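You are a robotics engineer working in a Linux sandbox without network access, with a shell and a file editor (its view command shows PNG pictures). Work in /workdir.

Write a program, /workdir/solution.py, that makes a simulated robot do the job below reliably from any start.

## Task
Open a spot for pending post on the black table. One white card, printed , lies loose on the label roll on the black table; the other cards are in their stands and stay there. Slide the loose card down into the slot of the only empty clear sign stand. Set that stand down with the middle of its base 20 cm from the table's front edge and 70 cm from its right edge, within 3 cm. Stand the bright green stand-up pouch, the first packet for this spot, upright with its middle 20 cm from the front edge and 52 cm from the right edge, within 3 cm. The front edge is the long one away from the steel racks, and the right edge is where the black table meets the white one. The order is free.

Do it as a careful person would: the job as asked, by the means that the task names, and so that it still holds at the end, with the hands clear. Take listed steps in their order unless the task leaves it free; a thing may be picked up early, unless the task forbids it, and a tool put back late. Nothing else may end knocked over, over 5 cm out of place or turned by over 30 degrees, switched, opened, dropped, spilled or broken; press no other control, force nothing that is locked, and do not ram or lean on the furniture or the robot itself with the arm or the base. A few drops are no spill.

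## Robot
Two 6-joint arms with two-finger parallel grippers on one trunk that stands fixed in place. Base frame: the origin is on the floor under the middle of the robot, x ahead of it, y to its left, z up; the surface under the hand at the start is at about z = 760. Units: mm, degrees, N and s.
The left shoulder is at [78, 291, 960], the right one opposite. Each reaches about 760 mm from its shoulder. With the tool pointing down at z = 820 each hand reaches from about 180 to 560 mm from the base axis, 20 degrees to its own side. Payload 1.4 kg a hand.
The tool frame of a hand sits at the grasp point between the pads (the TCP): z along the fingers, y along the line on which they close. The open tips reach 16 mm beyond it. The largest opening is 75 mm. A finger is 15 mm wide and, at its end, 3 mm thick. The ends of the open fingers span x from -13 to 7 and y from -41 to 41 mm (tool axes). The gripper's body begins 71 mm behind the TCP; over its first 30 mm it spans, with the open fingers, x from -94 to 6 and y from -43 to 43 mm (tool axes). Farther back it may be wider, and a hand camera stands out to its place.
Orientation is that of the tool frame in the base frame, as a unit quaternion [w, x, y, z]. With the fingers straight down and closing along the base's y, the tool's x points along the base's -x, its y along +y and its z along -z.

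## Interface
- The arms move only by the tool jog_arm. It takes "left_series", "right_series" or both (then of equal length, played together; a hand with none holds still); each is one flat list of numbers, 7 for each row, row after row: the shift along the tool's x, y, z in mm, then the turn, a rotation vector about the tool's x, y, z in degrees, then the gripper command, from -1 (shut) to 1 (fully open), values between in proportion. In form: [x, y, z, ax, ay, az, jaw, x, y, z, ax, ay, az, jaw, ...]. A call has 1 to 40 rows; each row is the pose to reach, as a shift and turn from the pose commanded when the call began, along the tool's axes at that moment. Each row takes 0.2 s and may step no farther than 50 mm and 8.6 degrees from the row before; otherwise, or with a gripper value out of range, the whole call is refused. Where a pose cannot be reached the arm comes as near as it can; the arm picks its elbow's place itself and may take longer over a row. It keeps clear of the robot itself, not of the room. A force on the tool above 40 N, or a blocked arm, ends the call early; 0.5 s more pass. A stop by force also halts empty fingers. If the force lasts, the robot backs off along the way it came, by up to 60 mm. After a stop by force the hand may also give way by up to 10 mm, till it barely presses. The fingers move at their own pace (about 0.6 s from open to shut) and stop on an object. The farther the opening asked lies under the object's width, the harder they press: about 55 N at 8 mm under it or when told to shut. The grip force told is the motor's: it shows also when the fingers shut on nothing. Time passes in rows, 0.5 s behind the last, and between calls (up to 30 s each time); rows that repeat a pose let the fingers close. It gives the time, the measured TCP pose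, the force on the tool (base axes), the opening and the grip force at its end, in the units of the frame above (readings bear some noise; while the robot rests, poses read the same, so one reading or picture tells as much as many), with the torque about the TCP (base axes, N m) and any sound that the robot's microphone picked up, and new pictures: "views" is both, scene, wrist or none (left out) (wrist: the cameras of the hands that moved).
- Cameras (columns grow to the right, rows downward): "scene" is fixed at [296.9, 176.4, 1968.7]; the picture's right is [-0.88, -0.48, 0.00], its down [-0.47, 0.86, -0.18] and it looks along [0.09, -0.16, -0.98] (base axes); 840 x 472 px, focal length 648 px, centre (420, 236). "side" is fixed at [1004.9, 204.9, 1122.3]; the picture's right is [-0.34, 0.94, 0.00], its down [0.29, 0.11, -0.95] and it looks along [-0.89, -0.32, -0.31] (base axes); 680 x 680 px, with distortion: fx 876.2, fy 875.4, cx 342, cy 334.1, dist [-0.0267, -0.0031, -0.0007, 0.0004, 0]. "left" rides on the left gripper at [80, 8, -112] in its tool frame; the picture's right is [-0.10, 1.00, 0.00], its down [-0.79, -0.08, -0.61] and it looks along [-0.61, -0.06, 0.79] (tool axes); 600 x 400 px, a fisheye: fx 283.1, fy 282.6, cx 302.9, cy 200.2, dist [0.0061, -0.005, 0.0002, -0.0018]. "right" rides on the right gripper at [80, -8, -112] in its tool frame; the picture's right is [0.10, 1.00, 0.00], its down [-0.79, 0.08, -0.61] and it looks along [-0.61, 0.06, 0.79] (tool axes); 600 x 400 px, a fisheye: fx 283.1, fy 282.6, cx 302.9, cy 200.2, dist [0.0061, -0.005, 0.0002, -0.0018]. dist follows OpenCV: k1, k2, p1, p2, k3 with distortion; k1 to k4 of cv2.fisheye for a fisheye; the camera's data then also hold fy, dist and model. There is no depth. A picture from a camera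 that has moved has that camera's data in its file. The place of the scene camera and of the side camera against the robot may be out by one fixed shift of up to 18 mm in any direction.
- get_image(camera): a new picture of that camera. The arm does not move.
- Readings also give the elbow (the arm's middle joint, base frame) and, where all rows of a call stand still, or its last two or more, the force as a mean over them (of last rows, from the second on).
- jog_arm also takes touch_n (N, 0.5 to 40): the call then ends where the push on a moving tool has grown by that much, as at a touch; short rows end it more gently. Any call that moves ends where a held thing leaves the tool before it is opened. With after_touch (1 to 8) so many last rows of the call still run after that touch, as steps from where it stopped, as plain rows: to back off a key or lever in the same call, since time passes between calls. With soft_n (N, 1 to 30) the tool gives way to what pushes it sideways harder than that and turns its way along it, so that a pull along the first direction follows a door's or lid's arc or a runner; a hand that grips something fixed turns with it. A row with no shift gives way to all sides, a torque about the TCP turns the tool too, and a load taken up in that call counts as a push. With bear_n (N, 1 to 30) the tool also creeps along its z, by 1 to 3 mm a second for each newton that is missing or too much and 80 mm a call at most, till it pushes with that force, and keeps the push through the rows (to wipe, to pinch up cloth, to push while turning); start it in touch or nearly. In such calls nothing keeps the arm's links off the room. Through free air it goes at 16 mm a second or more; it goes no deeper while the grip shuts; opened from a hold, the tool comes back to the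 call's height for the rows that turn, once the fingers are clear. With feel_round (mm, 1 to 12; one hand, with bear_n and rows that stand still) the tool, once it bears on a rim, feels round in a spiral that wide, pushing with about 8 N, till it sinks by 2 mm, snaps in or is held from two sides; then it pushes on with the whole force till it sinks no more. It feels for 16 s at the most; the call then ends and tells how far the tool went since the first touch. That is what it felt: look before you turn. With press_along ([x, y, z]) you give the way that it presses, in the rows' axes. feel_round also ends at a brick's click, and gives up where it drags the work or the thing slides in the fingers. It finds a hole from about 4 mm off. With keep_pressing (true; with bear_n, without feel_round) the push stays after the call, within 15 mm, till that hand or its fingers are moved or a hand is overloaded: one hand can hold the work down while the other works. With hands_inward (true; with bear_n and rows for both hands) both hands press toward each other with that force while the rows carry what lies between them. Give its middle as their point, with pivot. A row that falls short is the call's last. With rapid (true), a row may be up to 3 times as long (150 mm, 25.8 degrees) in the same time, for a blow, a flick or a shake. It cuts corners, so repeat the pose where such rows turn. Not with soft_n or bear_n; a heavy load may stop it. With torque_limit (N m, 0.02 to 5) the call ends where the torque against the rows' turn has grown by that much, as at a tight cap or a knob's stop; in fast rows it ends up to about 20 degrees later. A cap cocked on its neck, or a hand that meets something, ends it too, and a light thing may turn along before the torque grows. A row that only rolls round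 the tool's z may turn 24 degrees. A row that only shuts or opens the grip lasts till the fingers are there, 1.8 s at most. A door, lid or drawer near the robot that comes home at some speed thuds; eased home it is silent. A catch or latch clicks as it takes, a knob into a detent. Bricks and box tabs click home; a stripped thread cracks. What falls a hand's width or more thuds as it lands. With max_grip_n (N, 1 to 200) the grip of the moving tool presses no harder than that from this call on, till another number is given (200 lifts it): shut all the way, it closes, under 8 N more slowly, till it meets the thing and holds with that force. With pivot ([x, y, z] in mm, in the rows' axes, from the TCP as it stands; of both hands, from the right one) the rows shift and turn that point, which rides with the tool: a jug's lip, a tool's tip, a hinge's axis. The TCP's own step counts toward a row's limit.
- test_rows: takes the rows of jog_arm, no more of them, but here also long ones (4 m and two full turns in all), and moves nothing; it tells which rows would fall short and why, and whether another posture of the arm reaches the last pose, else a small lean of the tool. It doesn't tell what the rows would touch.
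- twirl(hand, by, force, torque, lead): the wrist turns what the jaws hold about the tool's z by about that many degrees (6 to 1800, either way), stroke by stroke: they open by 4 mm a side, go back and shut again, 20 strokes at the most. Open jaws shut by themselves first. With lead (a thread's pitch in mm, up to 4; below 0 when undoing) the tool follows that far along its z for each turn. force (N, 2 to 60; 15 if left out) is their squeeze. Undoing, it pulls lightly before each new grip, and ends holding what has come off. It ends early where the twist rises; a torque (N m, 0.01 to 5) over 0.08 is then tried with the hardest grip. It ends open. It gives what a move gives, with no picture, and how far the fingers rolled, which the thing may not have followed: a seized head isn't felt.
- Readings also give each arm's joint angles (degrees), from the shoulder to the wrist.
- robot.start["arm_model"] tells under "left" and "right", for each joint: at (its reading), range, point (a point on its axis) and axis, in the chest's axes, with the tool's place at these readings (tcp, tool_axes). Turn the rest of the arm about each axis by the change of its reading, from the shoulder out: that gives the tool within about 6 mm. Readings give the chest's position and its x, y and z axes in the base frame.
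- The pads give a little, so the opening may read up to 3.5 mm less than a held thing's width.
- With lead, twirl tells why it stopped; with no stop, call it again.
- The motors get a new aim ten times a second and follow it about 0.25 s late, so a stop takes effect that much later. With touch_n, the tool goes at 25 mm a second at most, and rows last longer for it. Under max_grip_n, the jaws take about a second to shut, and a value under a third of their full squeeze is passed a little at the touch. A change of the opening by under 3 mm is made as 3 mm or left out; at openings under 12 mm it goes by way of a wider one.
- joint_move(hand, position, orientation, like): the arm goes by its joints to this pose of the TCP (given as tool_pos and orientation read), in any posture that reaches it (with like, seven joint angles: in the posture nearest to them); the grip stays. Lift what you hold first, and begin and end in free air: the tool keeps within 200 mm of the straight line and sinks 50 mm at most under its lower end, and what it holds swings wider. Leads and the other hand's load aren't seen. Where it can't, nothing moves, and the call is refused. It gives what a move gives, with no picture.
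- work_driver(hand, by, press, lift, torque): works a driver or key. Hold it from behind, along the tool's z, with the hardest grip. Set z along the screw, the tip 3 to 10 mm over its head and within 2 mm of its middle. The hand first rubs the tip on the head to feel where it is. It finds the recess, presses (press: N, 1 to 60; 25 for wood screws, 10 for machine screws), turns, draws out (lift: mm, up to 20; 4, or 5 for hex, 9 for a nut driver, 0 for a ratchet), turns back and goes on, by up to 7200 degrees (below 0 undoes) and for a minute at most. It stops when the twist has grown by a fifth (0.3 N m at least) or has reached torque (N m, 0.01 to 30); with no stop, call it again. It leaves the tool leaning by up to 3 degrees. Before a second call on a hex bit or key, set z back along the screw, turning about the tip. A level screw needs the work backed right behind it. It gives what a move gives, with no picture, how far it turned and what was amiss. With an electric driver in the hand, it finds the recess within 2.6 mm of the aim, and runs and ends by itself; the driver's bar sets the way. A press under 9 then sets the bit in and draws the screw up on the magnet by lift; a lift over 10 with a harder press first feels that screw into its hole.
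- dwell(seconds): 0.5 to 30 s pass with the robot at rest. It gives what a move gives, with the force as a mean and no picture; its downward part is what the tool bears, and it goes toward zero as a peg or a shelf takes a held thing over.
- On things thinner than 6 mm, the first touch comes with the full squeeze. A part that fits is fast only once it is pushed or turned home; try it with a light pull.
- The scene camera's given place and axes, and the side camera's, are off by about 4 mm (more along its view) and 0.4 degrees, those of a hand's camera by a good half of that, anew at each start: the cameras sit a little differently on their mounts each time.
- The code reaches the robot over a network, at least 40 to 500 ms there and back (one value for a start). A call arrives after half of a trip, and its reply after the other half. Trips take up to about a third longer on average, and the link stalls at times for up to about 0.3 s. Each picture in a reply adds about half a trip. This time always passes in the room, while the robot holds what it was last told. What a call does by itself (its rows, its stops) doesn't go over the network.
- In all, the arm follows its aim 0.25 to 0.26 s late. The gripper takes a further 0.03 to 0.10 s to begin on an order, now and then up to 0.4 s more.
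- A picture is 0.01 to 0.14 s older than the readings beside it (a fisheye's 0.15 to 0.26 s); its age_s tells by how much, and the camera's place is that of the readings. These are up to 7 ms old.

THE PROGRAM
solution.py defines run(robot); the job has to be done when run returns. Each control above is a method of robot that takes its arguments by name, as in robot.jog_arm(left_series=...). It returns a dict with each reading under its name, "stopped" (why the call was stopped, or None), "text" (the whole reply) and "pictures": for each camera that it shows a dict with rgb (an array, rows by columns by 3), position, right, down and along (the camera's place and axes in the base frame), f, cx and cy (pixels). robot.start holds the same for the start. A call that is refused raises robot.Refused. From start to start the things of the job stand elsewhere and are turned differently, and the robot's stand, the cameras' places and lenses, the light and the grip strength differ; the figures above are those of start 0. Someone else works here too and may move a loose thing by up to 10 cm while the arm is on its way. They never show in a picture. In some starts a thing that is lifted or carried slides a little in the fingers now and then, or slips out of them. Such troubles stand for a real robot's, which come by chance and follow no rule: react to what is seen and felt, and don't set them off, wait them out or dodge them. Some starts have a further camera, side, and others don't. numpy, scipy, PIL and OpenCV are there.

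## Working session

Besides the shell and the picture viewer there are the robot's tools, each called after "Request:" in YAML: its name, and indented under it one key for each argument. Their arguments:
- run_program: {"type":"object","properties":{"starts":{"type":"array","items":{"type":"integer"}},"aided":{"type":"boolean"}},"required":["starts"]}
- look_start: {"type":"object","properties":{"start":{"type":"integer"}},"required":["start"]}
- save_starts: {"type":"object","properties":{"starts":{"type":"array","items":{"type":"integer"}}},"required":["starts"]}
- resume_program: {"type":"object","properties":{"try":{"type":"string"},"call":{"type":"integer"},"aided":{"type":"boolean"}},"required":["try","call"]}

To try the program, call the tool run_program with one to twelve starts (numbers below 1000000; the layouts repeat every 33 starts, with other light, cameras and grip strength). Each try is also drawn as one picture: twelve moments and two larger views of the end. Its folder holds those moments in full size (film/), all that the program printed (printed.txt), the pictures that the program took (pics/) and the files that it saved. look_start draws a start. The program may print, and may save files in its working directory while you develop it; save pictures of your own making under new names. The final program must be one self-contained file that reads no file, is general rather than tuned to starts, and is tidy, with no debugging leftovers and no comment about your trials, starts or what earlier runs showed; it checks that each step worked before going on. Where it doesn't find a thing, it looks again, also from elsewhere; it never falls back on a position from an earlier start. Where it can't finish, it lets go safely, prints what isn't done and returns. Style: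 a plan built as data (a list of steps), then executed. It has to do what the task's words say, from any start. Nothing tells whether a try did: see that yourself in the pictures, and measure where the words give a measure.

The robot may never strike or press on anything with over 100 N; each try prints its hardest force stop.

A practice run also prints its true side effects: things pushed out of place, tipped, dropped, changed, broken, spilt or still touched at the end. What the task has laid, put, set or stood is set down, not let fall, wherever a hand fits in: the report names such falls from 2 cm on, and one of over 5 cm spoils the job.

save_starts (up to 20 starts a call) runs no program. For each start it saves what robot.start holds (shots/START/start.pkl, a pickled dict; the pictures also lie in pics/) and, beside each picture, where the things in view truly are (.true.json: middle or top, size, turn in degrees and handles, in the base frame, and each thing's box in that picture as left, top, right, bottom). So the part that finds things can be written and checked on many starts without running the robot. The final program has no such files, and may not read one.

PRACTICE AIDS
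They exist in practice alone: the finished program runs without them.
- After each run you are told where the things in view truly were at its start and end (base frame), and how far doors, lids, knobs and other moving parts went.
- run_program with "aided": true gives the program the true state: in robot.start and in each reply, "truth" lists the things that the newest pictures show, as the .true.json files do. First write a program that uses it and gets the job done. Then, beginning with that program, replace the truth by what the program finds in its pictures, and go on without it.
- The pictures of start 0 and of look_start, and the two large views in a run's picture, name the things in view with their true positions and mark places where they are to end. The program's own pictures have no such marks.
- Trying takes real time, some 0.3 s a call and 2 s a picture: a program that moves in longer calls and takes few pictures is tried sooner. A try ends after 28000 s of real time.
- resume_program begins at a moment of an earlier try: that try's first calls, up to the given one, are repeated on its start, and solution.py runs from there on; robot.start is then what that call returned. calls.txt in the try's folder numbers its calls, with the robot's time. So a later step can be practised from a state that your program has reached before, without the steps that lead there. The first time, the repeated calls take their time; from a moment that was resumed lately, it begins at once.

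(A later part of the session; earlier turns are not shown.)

View /tmp/m.png

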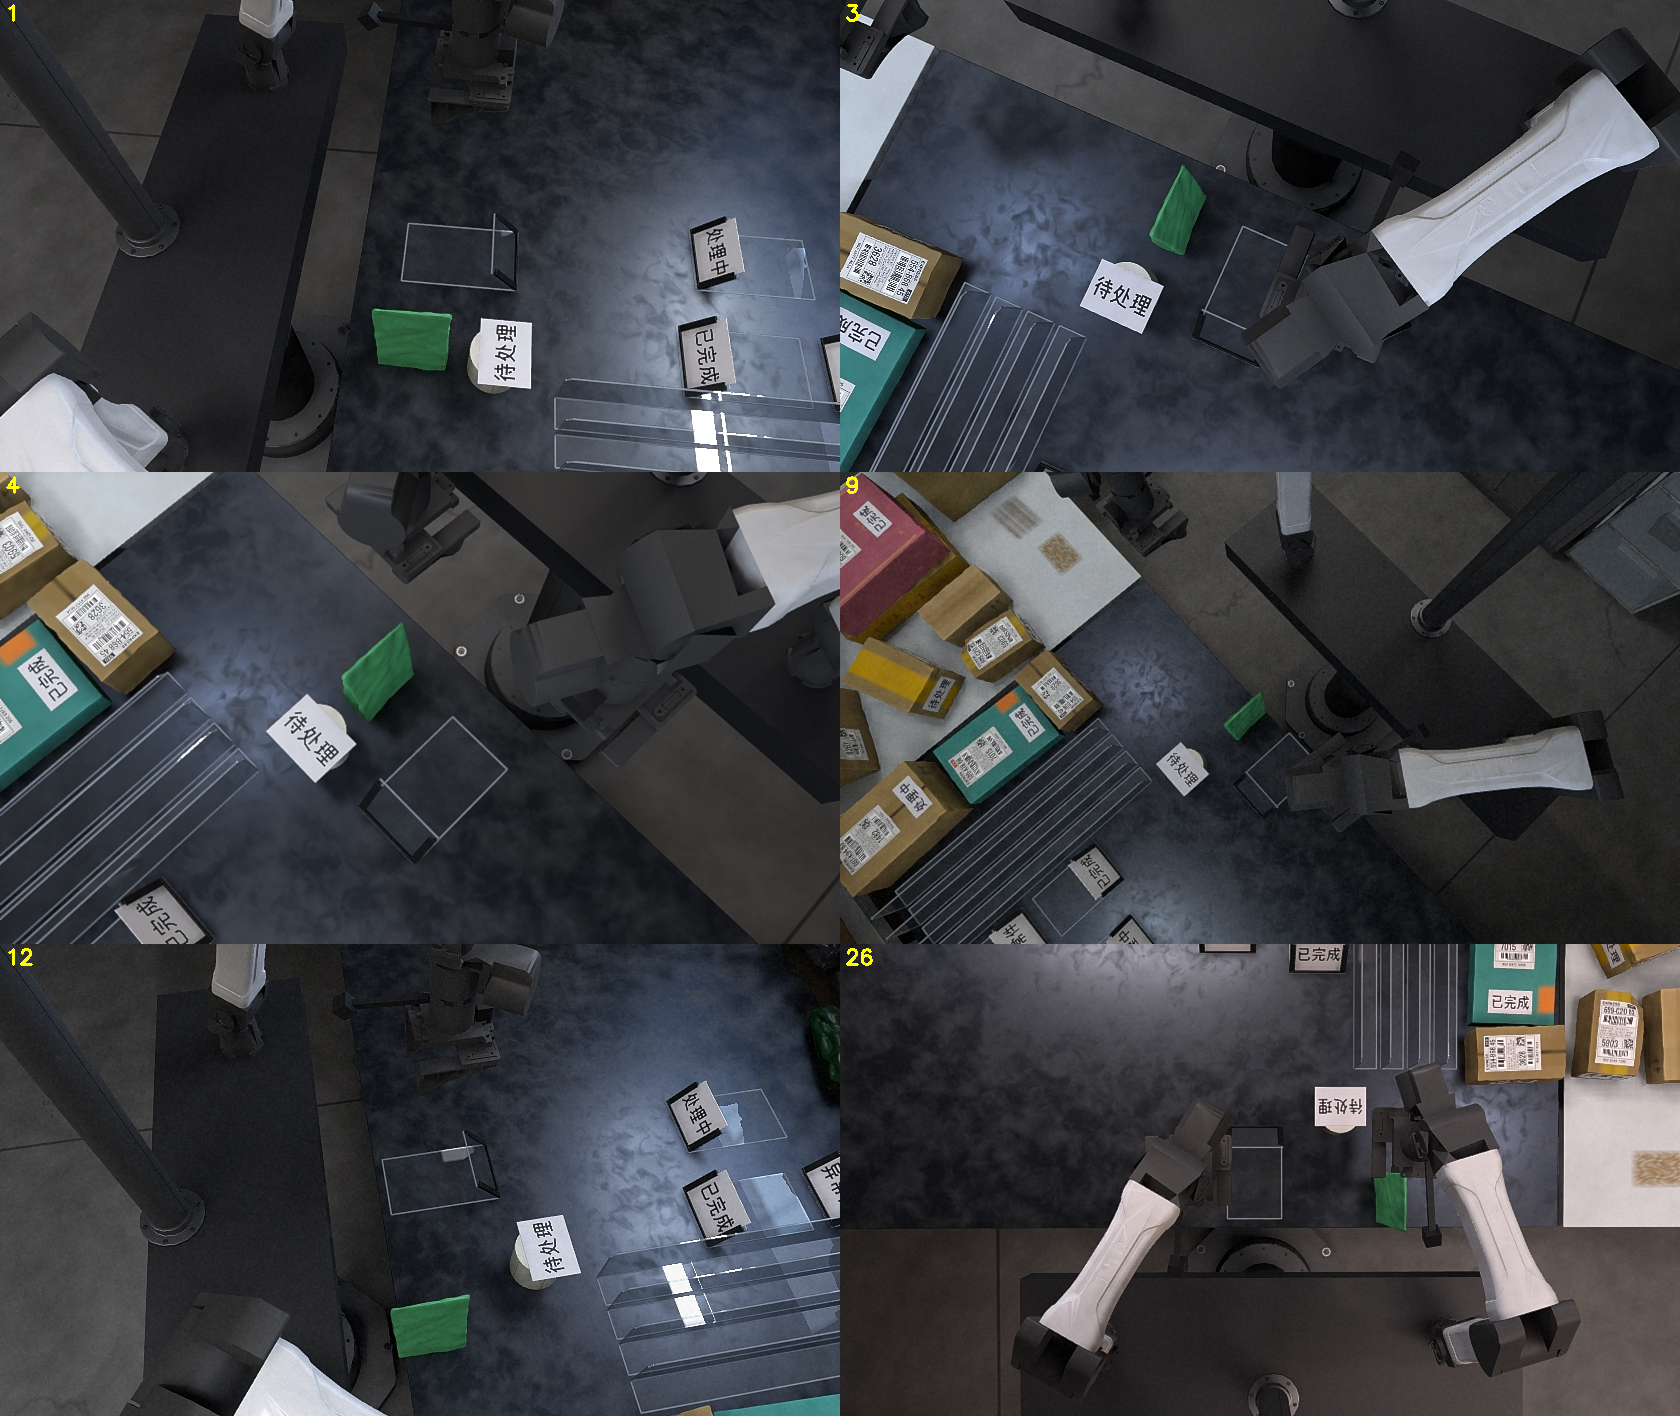

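View /tmp/a.png

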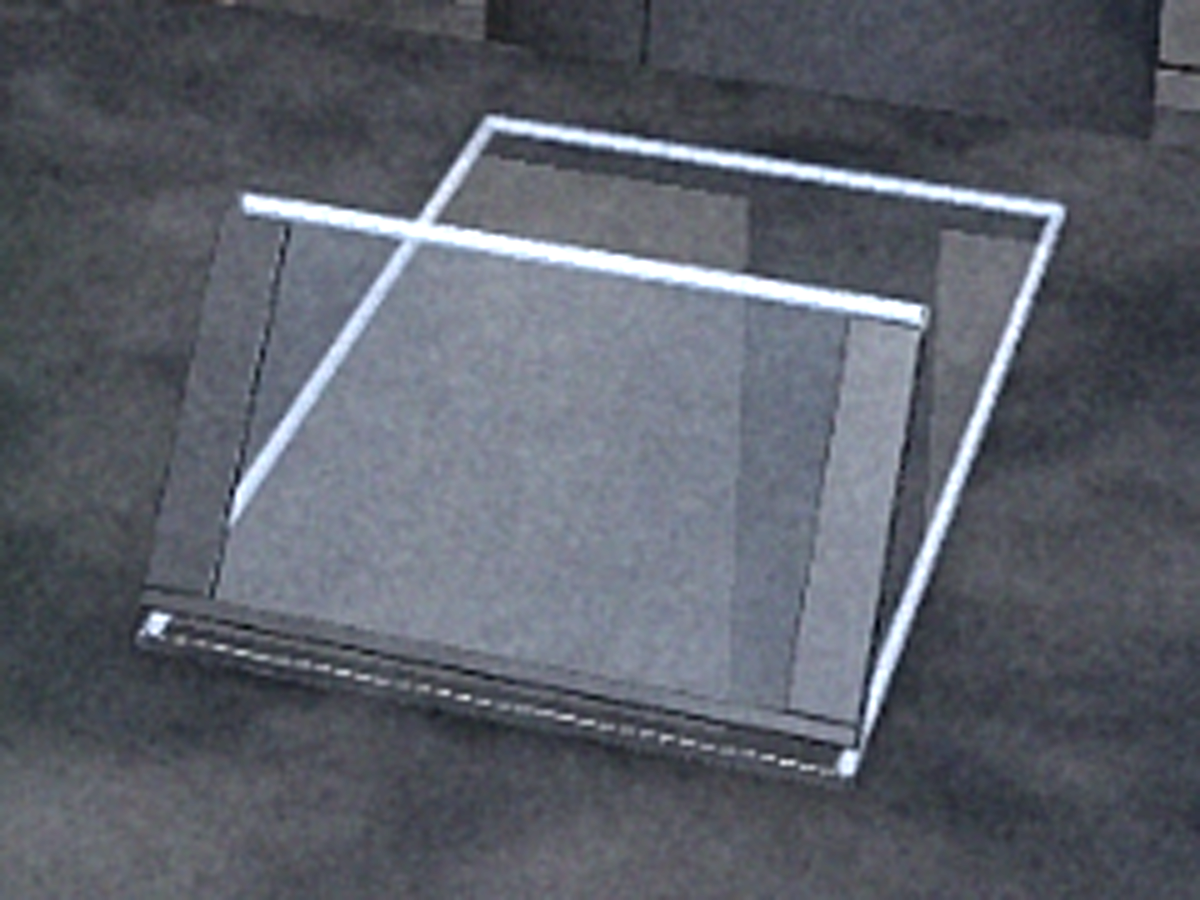

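```bash
mkdir -p /workdir/dev && cd /workdir/dev && cat > base.py <<'E'
import numpy as np, cv2, pickle
from scipy.spatial.transform import Rotation as Rot
from scipy.optimize import least_squares
np.set_printoptions(precision=2, suppress=True, linewidth=160)

def pose(R=None, p=(0, 0, 0)):
    T = np.eye(4)
    if R is not None: T[:3, :3] = R
    T[:3, 3] = p
    return T
def rot(v): return Rot.from_rotvec(np.radians(np.asarray(v, float))).as_matrix()
def rotvec(R): return np.degrees(Rot.from_matrix(R[:3,:3]).as_rotvec())
def inv(T): return np.linalg.inv(T)
def apply(T, P): return np.asarray(P, float) @ T[:3, :3].T + T[:3, 3]
def unit(v): v = np.asarray(v, float); return v / np.linalg.norm(v, axis=-1, keepdims=True)
def axes_zy(z, y):
    z = unit(z); y = np.asarray(y, float); y = unit(y - z * (y @ z))
    return np.column_stack([np.cross(y, z), y, z])
def read_pose(r, h):
    w, x, y, z = r[h + '_orientation']
    return pose(Rot.from_quat([x, y, z, w]).as_matrix(), r[h + '_tool_pos'])
def quat(T):
    x, y, z, w = Rot.from_matrix(T[:3, :3]).as_quat()
    return [float(w), float(x), float(y), float(z)]

class Cam:
    def __init__(s, d):
        s.d = d; s.rgb = d['rgb']
        R = np.column_stack([d['right'], d['down'], d['along']])
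        s.T = pose(Rot.from_matrix(R).as_matrix(), d['position'])
        s.f = np.array([d['f'], d.get('fy', d['f'])]); s.c = np.array([d['cx'], d['cy']])
        s.model = d.get('model'); s.k = d.get('dist')
    def pix(s, Q):
        Q = np.asarray(Q, float)
        if s.model == 'fisheye':
            r = np.hypot(Q[..., 0], Q[..., 1]) + 1e-9
            t = np.arctan2(r, Q[..., 2]); k = s.k; t2 = t * t
            m = Q[..., :2] * (t * (1 + t2 * (k[0] + t2 * (k[1] + t2 * (k[2] + t2 * k[3])))) / r)[..., None]
        else:
            m = Q[..., :2] / Q[..., 2:]
            if s.model == 'radial':
                k = s.k; x, y = m[..., 0], m[..., 1]; r2 = x * x + y * y
                g = 1 + r2 * (k[0] + r2 * (k[1] + r2 * k[4]))
                m = np.stack([x * g + 2 * k[2] * x * y + k[3] * (r2 + 2 * x * x), y * g + k[2] * (r2 + 2 * y * y) + 2 * k[3] * x * y], -1)
        return m * s.f + s.c
    def project(s, P, T=None): return s.pix(apply(inv(s.T if T is None else T), P))
    def rays(s, uv):
        m = (np.asarray(uv, float) - s.c) / s.f
        if s.model == 'fisheye':
            d = np.linalg.norm(m, axis=-1) + 1e-9; t = d.copy(); k = s.k
            for _ in range(6):
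                t2 = t * t; t = d / (1 + t2 * (k[0] + t2 * (k[1] + t2 * (k[2] + t2 * k[3]))))
            return np.concatenate([m * (np.sin(t) / d)[..., None], np.cos(t)[..., None]], -1)
        q = np.concatenate([m, np.ones_like(m[..., :1])], -1)
        if s.model == 'radial':
            for _ in range(6): q[..., :2] += m - (s.pix(q) - s.c) / s.f
        return unit(q)
    def on_plane(s, uv, z, T=None):
        T = s.T if T is None else T
        d = s.rays(uv) @ T[:3, :3].T
        return T[:3, 3] + d * ((z - T[2, 3]) / d[..., 2:])

class Kin:
    def __init__(s, start, h):
        m = start['arm_model'][h]; s.ix = [0, 1, 3, 4, 5, 6]
        s.at = np.array(m['at'])[s.ix]; s.rng = np.array(m['range'])[s.ix]
        s.pt = np.array(m['point'])[s.ix]; s.ax = unit(np.array(m['axis'])[s.ix])
        s.T0 = pose(Rot.from_matrix(np.array(m['tool_axes']).T).as_matrix(), m['tcp'])
        s.chest = pose(np.array(start['chest axes']).T, start['chest position'])
    def fk(s, q, full=False):
        T = s.chest.copy(); P = []; A = []
        for i in range(6):
            P.append(apply(T, s.pt[i])); A.append(T[:3, :3] @ s.ax[i])
            R = rot(s.ax[i] * (q[i] - s.at[i]))
            T = T @ pose(R, s.pt[i] - R @ s.pt[i])
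        T = T @ s.T0
        return (T, np.array(P), np.array(A)) if full else T
    def ik(s, G, q0=None):
        q = np.array(s.at if q0 is None else q0, float)
        for it in range(80):
            T, P, A = s.fk(q, True)
            e = np.r_[G[:3, 3] - T[:3, 3], 200 * np.radians(rotvec(G[:3, :3] @ T[:3, :3].T))]
            if np.linalg.norm(e) < 0.05: break
            J = np.vstack([np.cross(A, T[:3, 3] - P).T, 200 * A.T])
            d = np.degrees(np.linalg.solve(J.T @ J + 25 * np.eye(6), J.T @ e))
            d *= min(1, 15 / np.abs(d).max())
            q = np.clip(q + d, s.rng[:, 0], s.rng[:, 1])
        return q, np.linalg.norm(e)
E
cat > t1.py <<'E'
from base import *
import json
d=pickle.load(open('../shots/0/start.pkl','rb'))
K={h:Kin(d,h) for h in ('left','right')}
d2=pickle.load(open('../shots/1/start.pkl','rb'))
for h in K:
    q=np.array(d2[h+'_joint angles'])[K[h].ix]
    print(K[h].fk(q)[:3,3], d2[h+'_tool_pos'], rotvec(K[h].fk(q)[:3,:3]@read_pose(d2,h)[:3,:3].T))
ims=[]
for s in (0,4,7):
    d=pickle.load(open(f'../shots/{s}/start.pkl','rb'))
    T={t['name']:t for t in json.load(open(f'../shots/{s}/pics/000_scene.true.json'))['things']}
    row=[]
    for c in ('left','right'):
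        C=Cam(d['pictures'][c]); im=C.rgb[:,:,::-1].copy()
        for n,hx,hy,z in (('status card',34,45,828),('pending sign stand',88,52,762),('black table',439,1070,760)):
            x,y,_=T[n]['centre']
            Q=np.array([[x-hx,y-hy,z],[x+hx,y-hy,z],[x+hx,y+hy,z],[x-hx,y+hy,z],[x-hx,y-hy,z]])
            P=np.vstack([np.linspace(Q[i],Q[i+1],50) for i in range(4)])
            cv2.polylines(im,[(C.project(P)*16).astype(np.int32)],False,(0,0,255),1,cv2.LINE_AA,4)
        row.append(im)
    ims.append(np.hstack(row))
cv2.imwrite('/tmp/m.png',np.vstack(ims))
E
python3 t1.py
```

```text
[347.77 187.39 968.66] [347.7, 187.4, 969.0] [0.05 0.04 0.  ]
[ 264.6  -462.81  965.98] [264.8, -463.0, 966.2] [ 0.08 -0.07  0.02]
```

View /tmp/m.png

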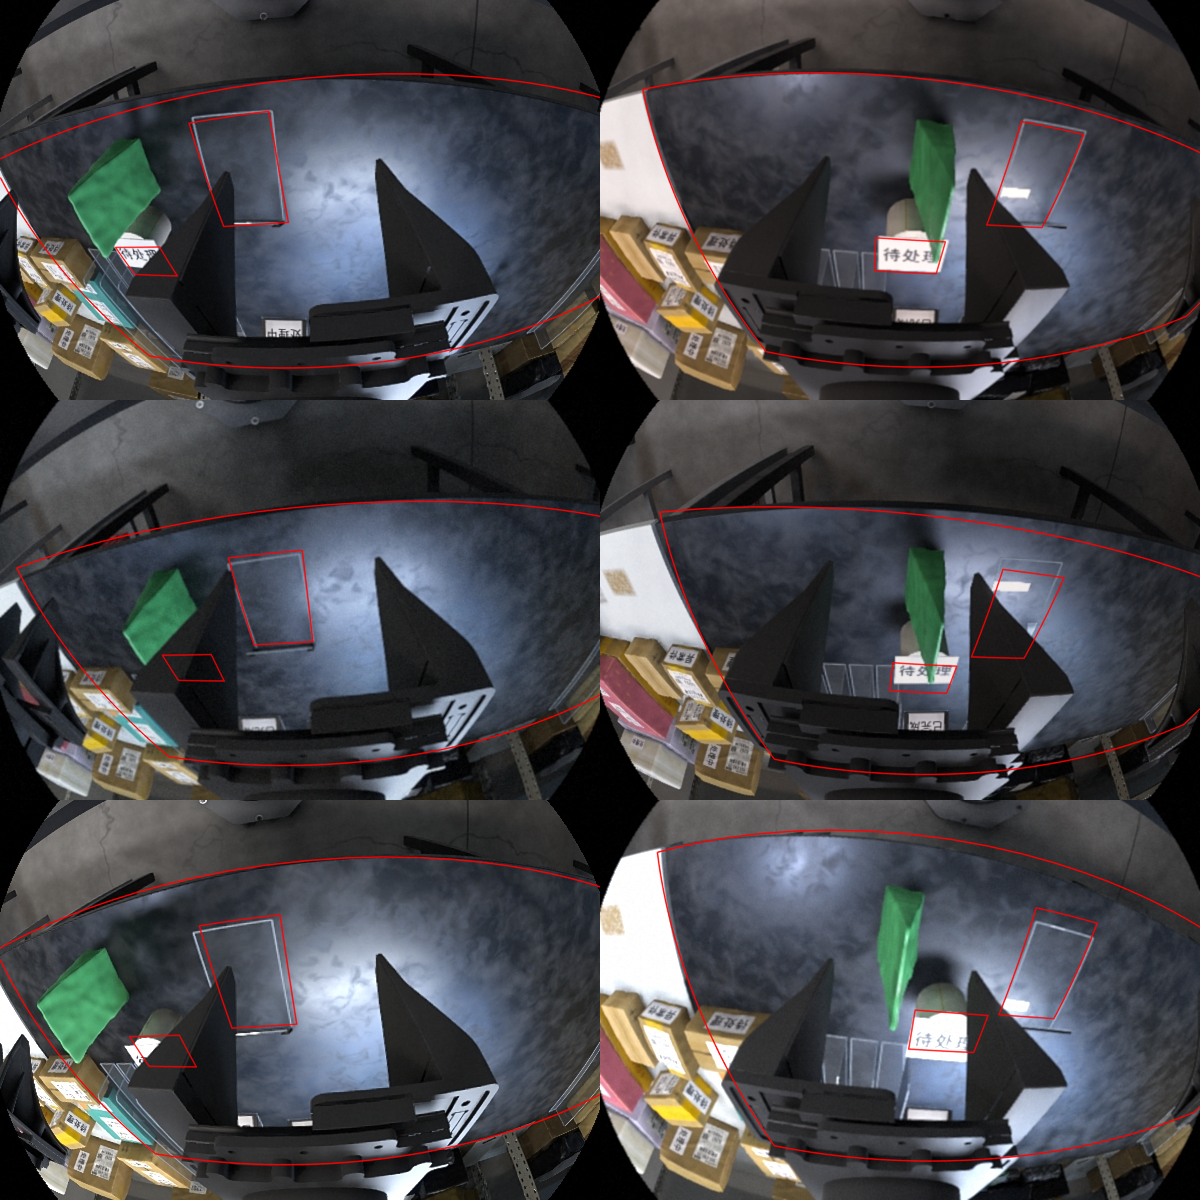

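```bash
cd /workdir/dev && cat > mot0.py <<'E'
class Bot:
    def __init__(s, robot):
        s.robot = robot; s.r = robot.start; s.log = []
        s.cmd = {h: read_pose(s.r, h) for h in ('left', 'right')}
        s.jaw = {h: (1.0 if s.r[h+'_finger_gap']>70 else -1.0) for h in s.cmd}
    def pose(s, h): return read_pose(s.r, h)
    def rows(s, h, goals, step=30, turn=8, jaw=None, hold=0):
        if jaw is not None: s.jaw[h] = jaw
        A = s.cmd[h]; out = []; I = inv(A)
        for G in goals:
            v = rotvec(A[:3, :3].T @ G[:3, :3]); d = G[:3, 3] - A[:3, 3]
            n = max(1, int(np.ceil(max(np.linalg.norm(v) / turn, np.linalg.norm(d) / step))))
            for i in range(1, n + 1): out.append(pose(A[:3, :3] @ rot(v * i / n), A[:3, 3] + d * i / n))
            A = G
        return out + [A] * hold
    def move(s, h, *goals, step=30, turn=8, jaw=None, hold=0, **kw):
        P = s.rows(h, goals, step, turn, jaw, hold)
        for i in range(0, len(P), 40):
            I = inv(s.cmd[h]); ser = []
            for T in P[i:i + 40]:
                D = I @ T; ser += [*D[:3, 3], *rotvec(D), s.jaw[h]]
            s.r = s.robot.jog_arm(**{h + '_series': [float(round(x, 3)) for x in ser]}, **kw)
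            s.cmd[h] = P[i:i + 40][-1]
            if s.r['stopped']: print('STOP', s.r['stopped']); s.cmd[h] = s.pose(h); break
        M = s.pose(h)
        print(h, 't', s.r['t'], 'goal', P[-1][:3, 3], 'err', M[:3, 3] - P[-1][:3, 3], rotvec(M[:3, :3] @ P[-1][:3, :3].T), 'F', s.r[h + '_contact_force'], 'gap', s.r[h + '_finger_gap'], 'q', s.r[h + '_joint angles'])
    def snap(s, tag, *cams):
        for c in cams:
            r = s.robot.get_image(camera=c); s.log.append((tag, c, r, {k: v for k, v in s.r.items() if k != 'pictures'}))
    def save(s): pickle.dump(s.log, open('log.pkl', 'wb'))
def zdir(az, down):
    a, d = np.radians(az), np.radians(down)
    return np.array([np.cos(a) * np.cos(d), np.sin(a) * np.cos(d), -np.sin(d)])
E
cat > e1.py <<'E'
def run(robot):
    b = Bot(robot); T = {t['name']: t for t in robot.start['truth']}
    S = np.array(T['pending sign stand']['centre'], float); S[2] = 760
    down = axes_zy([0, 0, -1], [0, 1, 0])
    b.move('right', pose(down, [298, -148, 1000]), pose(down, [300, -400, 1000]))
    print(b.r['text'])
    mouth = S + [45, 0, 51]
    b.move('left', pose(down, mouth + [0, 0, 100])); b.snap('top100', 'left')
    print(b.log[-1][2].keys(), b.log[-1][2]['text'])
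    b.move('left', pose(down, mouth + [60, 0, 0])); b.snap('top0', 'left', 'side')
    b.move('left', pose(down, mouth + [60, 45, 0])); b.snap('top0l', 'left')
    b.move('left', pose(down, mouth + [80, 45, -25])); b.snap('top0l2', 'left')
    b.move('left', pose(down, mouth + [60, 45, 100]))
    for sgn in (1, -1):
        R = axes_zy(zdir(0, 52), sgn * zdir(0, -38))
        b.move('left', pose(down, mouth + [0, 45, 130]), pose(R, mouth - 100 * zdir(0, 52))); b.snap(f'slot100_{sgn}', 'left', 'side', 'scene')
        if sgn == -1: break
        b.move('left', pose(R, mouth - 30 * zdir(0, 52))); b.snap(f'slot30_{sgn}', 'left', 'side')
        b.move('left', pose(R, mouth + 10 * zdir(0, 52)), jaw=0); b.snap(f'slot-10_{sgn}', 'left', 'side')
        b.move('left', pose(R, mouth - 100 * zdir(0, 52)))
    b.save()
E
cat base.py mot0.py e1.py > ../solution.py
```

```text
(no output)
```

Request:
run_program:
  starts: [0]
  aided: true

```text
start 0: the program ran to its end; ended at 36 s after 26 calls; force stops 0; side effects: none; picture: runs/003_start0/film.png
truly, at the start (base frame, mm): status card middle [510.0, -120.0, 828.0], turned 90.0 degrees; pending sign stand slot top [495.0, 58.0, 767.0], turned 90.0 degrees; pending sign stand middle [413.0, 58.0, 786.0], turned 90.0 degrees; black table middle [729.0, 530.0, 380.0], turned -90.0 degrees; green stand-up pouch middle [391.0, -104.0, 830.0], turned -90.0 degrees; label roll middle [500.0, -120.0, 793.0], turned -90.0 degrees
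truly, at the end (base frame, mm): status card middle [510.0, -120.0, 828.0], turned 90.0 degrees; pending sign stand slot top [513.0, 53.0, 767.0], turned 90.0 degrees; pending sign stand middle [431.0, 53.0, 786.0], turned 90.0 degrees; black table middle [729.0, 530.0, 380.0], turned -90.0 degrees; green stand-up pouch middle [391.0, -104.0, 830.0], turned -90.0 degrees; label roll middle [500.0, -120.0, 793.0], turned -90.0 degrees; small kraft pending parcel middle [605.0, -440.0, 795.0], turned -88.0 degrees
[-2.9 -0.9 -0.6] [-0.46  0.   -0.34] F [-6.1, 3.1, -3.8] gap 75.0 q [-19.5, 5.7, 0.0, 94.2, 79.9, 90.5, -19.2]
t: 3.0
left_tool_pos: [294.5, 154.1, 968.5]
left_orientation: [-0.002, 0.002, 1.0, -0.004]
left_contact_force: [-0.5, -0.2, -0.2]
left_moment: [-0.01, 0.01, 0.01]
left_finger_gap: 75.0
left_grip_force: 0.0
left_joint angles: [27.4, 9.2, 0.0, 97.2, 73.5, 89.5, 27.2]
left_elbow: [115.1, 271.2, 1221.0]
right_tool_pos: [297.1, -400.9, 999.4]
right_orientation: [0.0, 0.003, 1.0, -0.004]
right_contact_force: [-6.1, 3.1, -3.8]
right_moment: [-0.08, 0.05, -0.06]
right_finger_gap: 75.0
right_grip_force: 0.0
right_joint angles: [-19.5, 5.7, 0.0, 94.2, 79.9, 90.5, -19.2]
right_elbow: [103.9, -314.9, 1223.1]
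right joints allow a turn about the tool's z of: [140.0, -100.0]
chest position: [0.0, 0.1, 959.8]
chest axes: [[1.0, 0.0, 0.0], [0.0, 1.0, 0.0], [0.0, 0.0, 1.0]]
left t 5.3 goal [458.  58. 911.] err [-12.    9.    7.7] [-0.57 -0.34  0.11] F [-6.9, 3.8, -2.0] gap 75.0 q [28.3, 56.5, 0.0, 35.0, 87.9, 89.6, 28.4]
dict_keys(['stopped', 'text', 'taken', 'truth', 'pictures']) taken
left t 7.5 goal [518.  58. 811.] err [-38.3   4.5  54.4] [-1.15 -1.15  0.11] F [-1.5, 0.4, 0.5] gap 75.0 q [27.0, 70.8, 0.0, 19.3, 88.4, 89.6, 27.1]
left t 10.1 goal [518. 103. 811.] err [-42.5   7.7  36.5] [0.   0.92 0.23] F [12.0, -5.7, 0.7] gap 75.0 q [22.2, 59.9, 0.0, 45.1, 75.9, 89.7, 22.4]
left t 12.1 goal [538. 103. 786.] err [-38.9   5.8  47.6] [-0.57 -0.57  0.11] F [-5.1, 2.3, 0.2] gap 75.0 q [21.5, 67.9, 0.0, 32.5, 78.9, 89.7, 21.6]
left t 14.3 goal [518. 103. 911.] err [-30.7   9.7 -29.3] [-0.23 -0.23 -0.11] F [1.0, 0.5, -2.1] gap 75.0 q [21.7, 64.9, 0.0, 27.4, 87.5, 89.9, 21.6]
left t 18.4 goal [396.43  58.   889.8 ] err [-29.83   9.8  -28.7 ] [-0.31 -0.15  0.41] F [0.5, -4.1, 0.7] gap 75.0 q [53.5, 19.7, 0.0, 120.4, 14.8, 119.8, -42.7]
left t 21.8 goal [439.53  58.   834.64] err [-31.73  11.1  -23.04] [-0.18 -0.89  0.28] F [-1.9, 0.9, 1.2] gap 75.0 q [48.4, 31.0, 0.0, 118.3, 2.6, 118.0, -48.3]
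left t 24.4 goal [464.16  58.   803.12] err [-24.86   5.7  -10.92] [-0.77 -2.71  0.25] F [-2.7, 1.1, 6.9] gap 37.9 q [45.8, 37.6, 0.0, 114.0, -2.9, 117.6, -51.5]
left t 27.4 goal [396.43  58.   889.8 ] err [-28.23   6.7  -27.2 ] [-0.66 -0.56 -0.31] F [4.3, -4.1, -1.3] gap 37.9 q [53.6, 19.6, 0.0, 120.3, 14.1, 119.6, -43.4]
left t 33.5 goal [396.43  58.   889.8 ] err [-25.73  13.5  -24.2 ] [ 1.88  1.62 -5.7 ] F [1.4, -0.5, 0.6] gap 37.9 q [39.6, 5.8, 0.0, 136.7, 6.8, 110.5, 117.6]
```

```bash
cd /workdir/dev; ls ../runs/003_start0 ../runs/003_start0/pics | head -30; head -c 1500 ../runs/003_start0/calls.txt; cat > show.py <<'E'
import sys,pickle,cv2,numpy as np
L=pickle.load(open(sys.argv[1]+'/log.pkl','rb')); cam=sys.argv[2].split(','); nc=int(sys.argv[3]); sc=float(sys.argv[4]) if len(sys.argv)>4 else 1
ims=[]
for i,(tag,c,r,st) in enumerate(L):
    if c in cam or str(i) in cam:
        im=r['pictures'][c]['rgb'][:,:,::-1]
        im=(255*(im/255.)**0.7).astype(np.uint8)
        im=cv2.resize(im,None,fx=sc,fy=sc,interpolation=cv2.INTER_CUBIC if sc>1 else cv2.INTER_AREA)
        cv2.putText(im,f'{i} {tag}',(5,20),0,0.6,(0,255,255),2); ims.append(im)
H=max(i.shape[0] for i in ims);W=max(i.shape[1] for i in ims)
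ims=[np.pad(i,((0,H-i.shape[0]),(0,W-i.shape[1]),(0,0))) for i in ims]
while len(ims)%nc: ims.append(ims[0]*0)
cv2.imwrite('/tmp/m.png',np.vstack([np.hstack(ims[i:i+nc]) for i in range(0,len(ims),nc)]))
E
python3 show.py ../runs/003_start0 side 3 0.7; cp /tmp/m.png /tmp/a.png; python3 show.py ../runs/003_start0 left 3
```

```text
../runs/003_start0:
calls.txt
film
film.png
log.pkl
pics
printed.txt
solution.py

../runs/003_start0/pics:
000_left.json
000_left.png
000_right.json
000_right.png
000_scene.json
000_scene.png
000_side.json
000_side.png
004_left.json
004_left.png
006_left.json
006_left.png
007_side.json
007_side.png
009_left.json
009_left.png
012_left.json
012_left.png
016_left.json
016_left.png
1 3.0 s jog_arm
2 5.3 s jog_arm
3 5.7 s get_image
4 7.5 s jog_arm
5 7.9 s get_image
6 8.6 s get_image
7 10.1 s jog_arm
8 10.6 s get_image
9 12.1 s jog_arm
10 12.5 s get_image
11 14.3 s jog_arm
12 18.4 s jog_arm
13 18.8 s get_image
14 19.4 s get_image
15 20.1 s get_image
16 21.8 s jog_arm
17 22.2 s get_image
18 22.8 s get_image
19 24.4 s jog_arm
20 24.8 s get_image
21 25.4 s get_image
22 27.4 s jog_arm
23 33.5 s jog_arm
24 34.0 s get_image
25 34.6 s get_image
26 35.2 s get_image
```

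View /tmp/m.png

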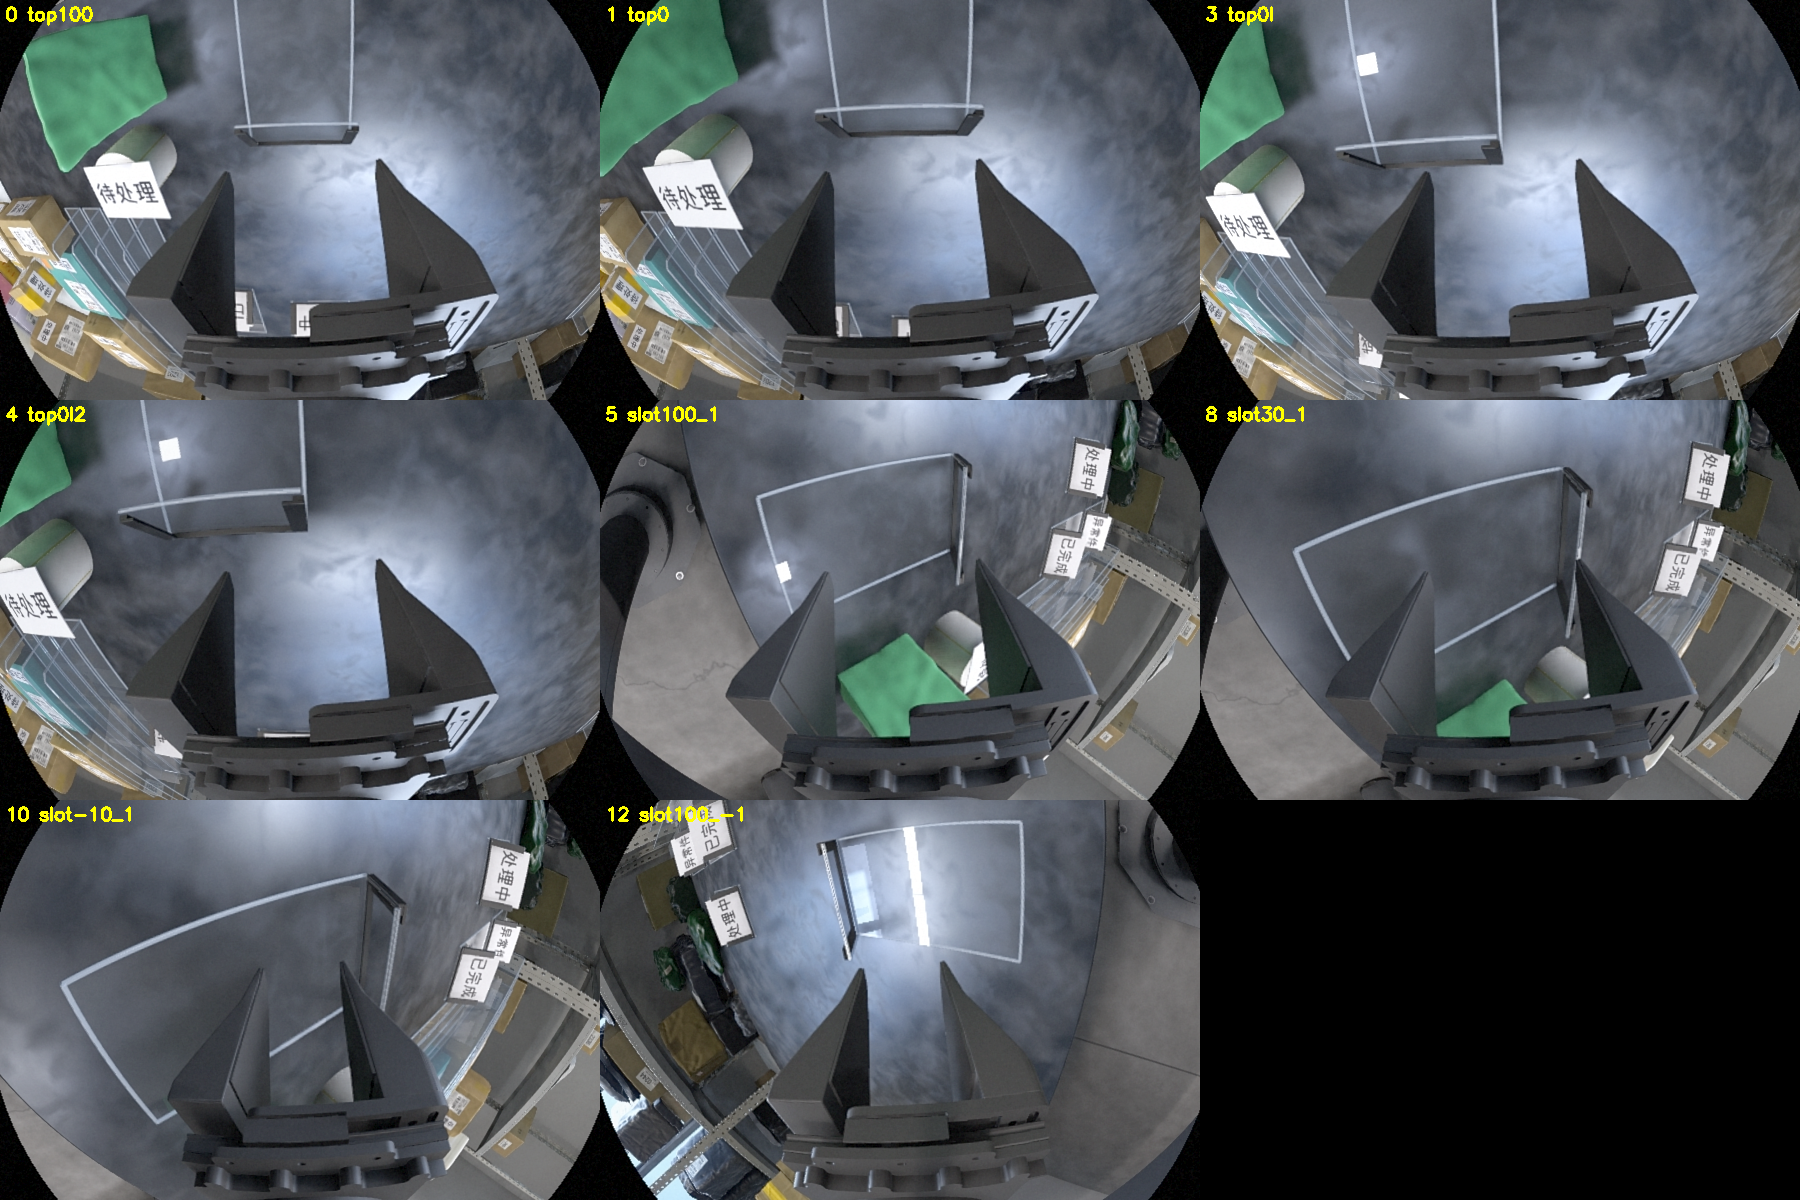

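View /tmp/a.png

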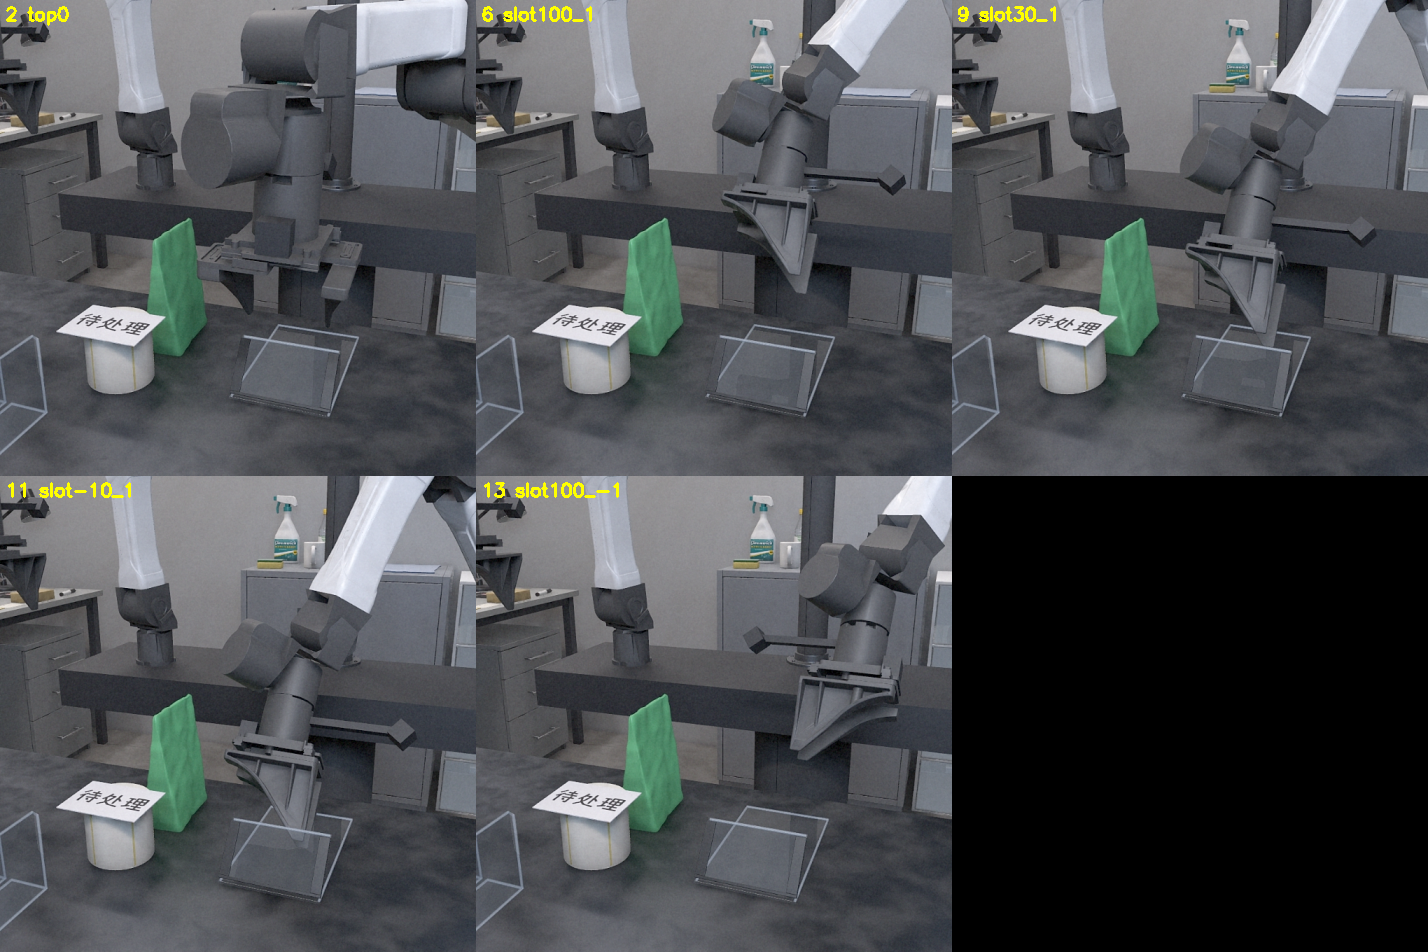

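```bash
cd /workdir/dev; cat > zoom.py <<'E'
import sys,pickle,cv2,numpy as np
# usage: zoom.py run ncols w h scale idx:cx:cy ...
L=pickle.load(open(sys.argv[1]+'/log.pkl','rb')); nc,w,h,sc=map(int,sys.argv[2:6]); ims=[]
for a in sys.argv[6:]:
    i,x,y=map(int,a.split(':')); tag,c,r,st=L[i]
    im=cv2.getRectSubPix(r['pictures'][c]['rgb'][:,:,::-1].copy(),(w+1,h+1),(x,y)).astype(np.float32)
    lo,hi=np.percentile(im,[0.2,99.5]); im=(255*np.clip((im-lo)/(hi-lo),0,1)**0.7).astype(np.uint8)
    im=cv2.resize(im,None,fx=sc,fy=sc,interpolation=cv2.INTER_CUBIC); cv2.putText(im,f'{i} {tag}',(5,20),0,0.6,(0,255,255),2); ims.append(im)
while len(ims)%nc: ims.append(ims[0]*0)
cv2.imwrite('/tmp/m.png',np.vstack([np.hstack(ims[i:i+nc]) for i in range(0,len(ims),nc)]))
E
python3 zoom.py ../runs/003_start0 3 60 50 8 1:235:120 1:365:120 4:290:108 4:145:122 10:390:100 12:232:60
```

```text
(no output)
```

View /tmp/m.png

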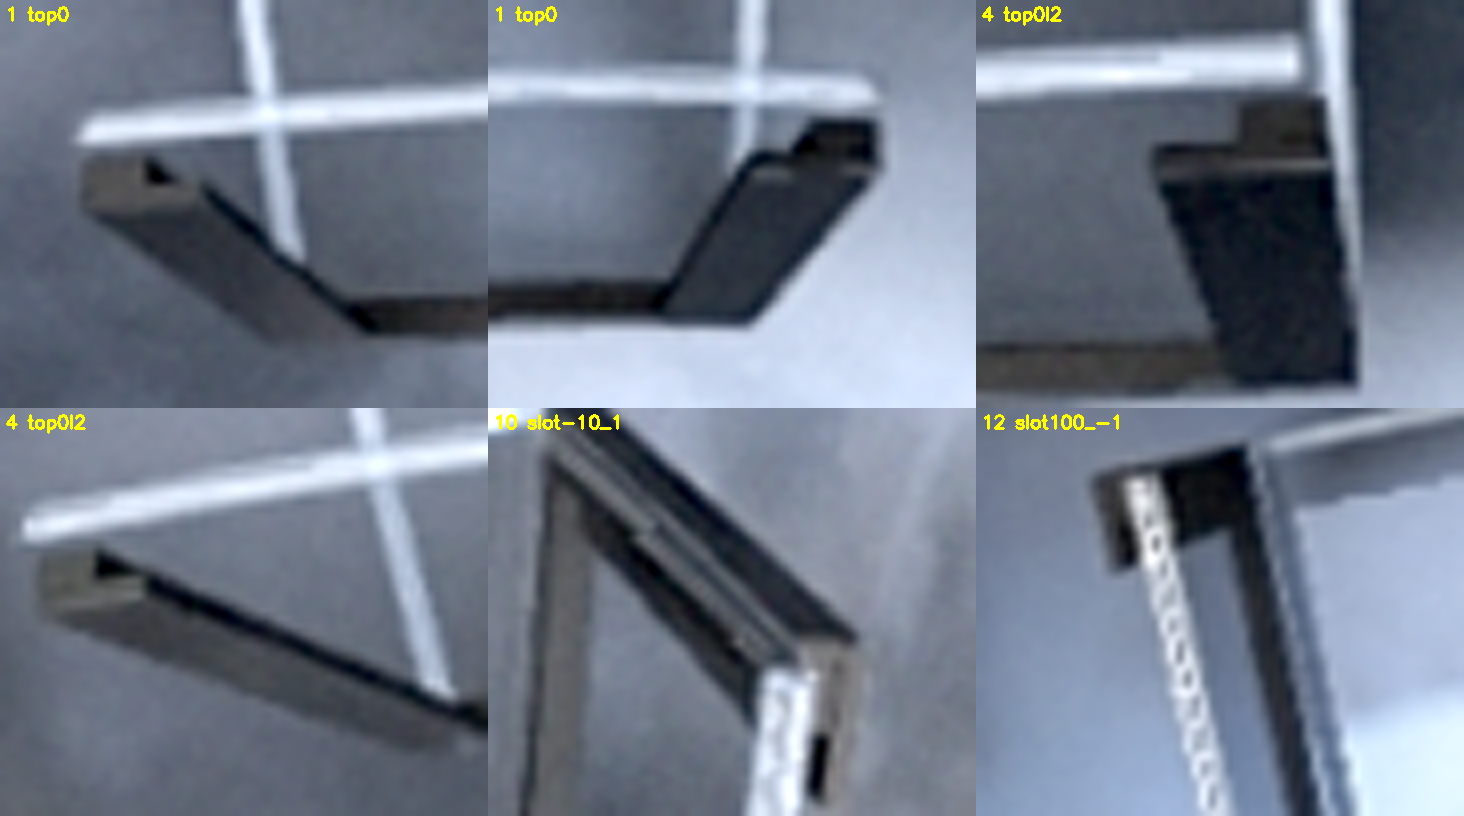

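```bash
cd /workdir/dev; cat > t2.py <<'E'
from base import *
exec(open('mot0.py').read())
d=pickle.load(open('../shots/0/start.pkl','rb'))
K={h:Kin(d,h) for h in ('left','right')}
for k in K.values(): k.rng=k.rng+[3,-3]
for h,sg in (('right',-1),('left',1)):
  for camside in (1,-1):
    print(h,'cam outer' if camside==1 else 'cam inner')
    for roll in [(400,-170),(450,-120),(450,-70),(500,-170),(500,-120),(550,-170),(550,-70),(600,-220)]:
        out=[]
        for az in (0,15,30,45,60):
            res='  --'
            for tilt in range(0,40,2):
                z=zdir(-sg*az,tilt); y=np.array([0,0,1.])*sg*camside
                G=pose(axes_zy(z,y),np.array([roll[0]-24,roll[1]+sg*45,828+80*np.sin(np.radians(tilt))])-z*4)
                q,e=K[h].ik(G,[20,50,120,-70,90,-90*camside])
                G2=G.copy(); G2[:3,3]-=z*25
                q2,e2=K[h].ik(G2,q)
                if e<0.5 and e2<.5: res=f'{tilt:4d}'; break
            out.append(res)
        print('  ',roll,*out, q.round())
E
python3 t2.py
```

```text
right cam outer
   (400, -170)   20   32   34   --   -- [  -2.   -7.  155.    1.   46. -115.]
   (450, -120)   14   18   20   18   14 [   3.   37.  157.  -79.   36. -110.]
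   (450, -70)   10   16   20   18   14 [  15.   39.  155.  -85.   46. -104.]
   (500, -170)   16   18   18   14    8 [  -8.   47.  144.  -80.   24. -109.]
   (500, -120)   12   16   18   16   10 [   2.   45.  145.  -82.   34. -105.]
   (550, -170)   12   14   14   10    6 [  -7.   52.  131.  -79.   24. -104.]
   (550, -70)    6   12   12   12    8 [ 10.  51. 131. -80.  41. -99.]
   (600, -220)   10   12   10    6    2 [-13.  62. 114. -79.  17. -97.]
right cam inner
   (400, -170)   34   32   20   12    6 [-17.  47. 146. -78.  14.  65.]
   (450, -120)   20   20   18   12    6 [ -6.  52. 137. -84.  25.  77.]
   (450, -70)   16   20   18   14    8 [  3.  49. 138. -83.  34.  78.]
   (500, -170)   18   18   14    8    2 [-13.  60. 121. -84.  17.  84.]
   (500, -120)   18   18   14   10    4 [ -5.  57. 124. -81.  25.  81.]
   (550, -170)   14   14   10    4    0 [-11.  67. 106. -83.  19.  90.]
   (550, -70)   12   12   10    6    2 [  2.  64. 110. -79.  32.  87.]
   (600, -220)   12    8    4    0    0 [-16.  73.  87. -70.  14.  90.]
left cam outer
   (400, -170)    0    0    4    8   10 [ 57.  50. 129. -79.  87. -90.]
   (450, -120)    0    2    6   10   10 [ 46.  50. 131. -81.  76. -93.]
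   (450, -70)    2    6   10   14   14 [ 40.  42. 140. -78.  70. -95.]
   (500, -170)    0    0    0    2    4 [ 46.  62. 110. -78.  76. -91.]
   (500, -120)    0    0    4    8    8 [ 41.  54. 121. -77.  71. -93.]
   (550, -170)    0    0    0    0    0 [ 41.  69.  98. -77.  71. -90.]
   (550, -70)    0    2    6    6    6 [ 30.  57. 118. -78.  60. -93.]
   (600, -220)   --    0    0    0    0 [ 42.  79.  72. -60.  72. -90.]
left cam inner
   (400, -170)    2    6   10   10    8 [ 44.  53. 125. -80.  74.  88.]
   (450, -120)    4    8   10   10    8 [ 33.  54. 123. -78.  63.  86.]
   (450, -70)    8   12   14   12    8 [ 26.  52. 129. -82.  57.  85.]
   (500, -170)    0    2    4    2    0 [ 35.  69. 100. -78.  65.  90.]
   (500, -120)    2    6    8    6    2 [ 29.  64. 109. -80.  59.  89.]
   (550, -170)    0    0    0    0    0 [ 31.  73.  86. -69.  61.  90.]
   (550, -70)    4    6    6    4    0 [ 20.  69. 100. -79.  50.  90.]
   (600, -220)    0    0    0    0    0 [ 33.  86.  55. -50.  63.  90.]
```

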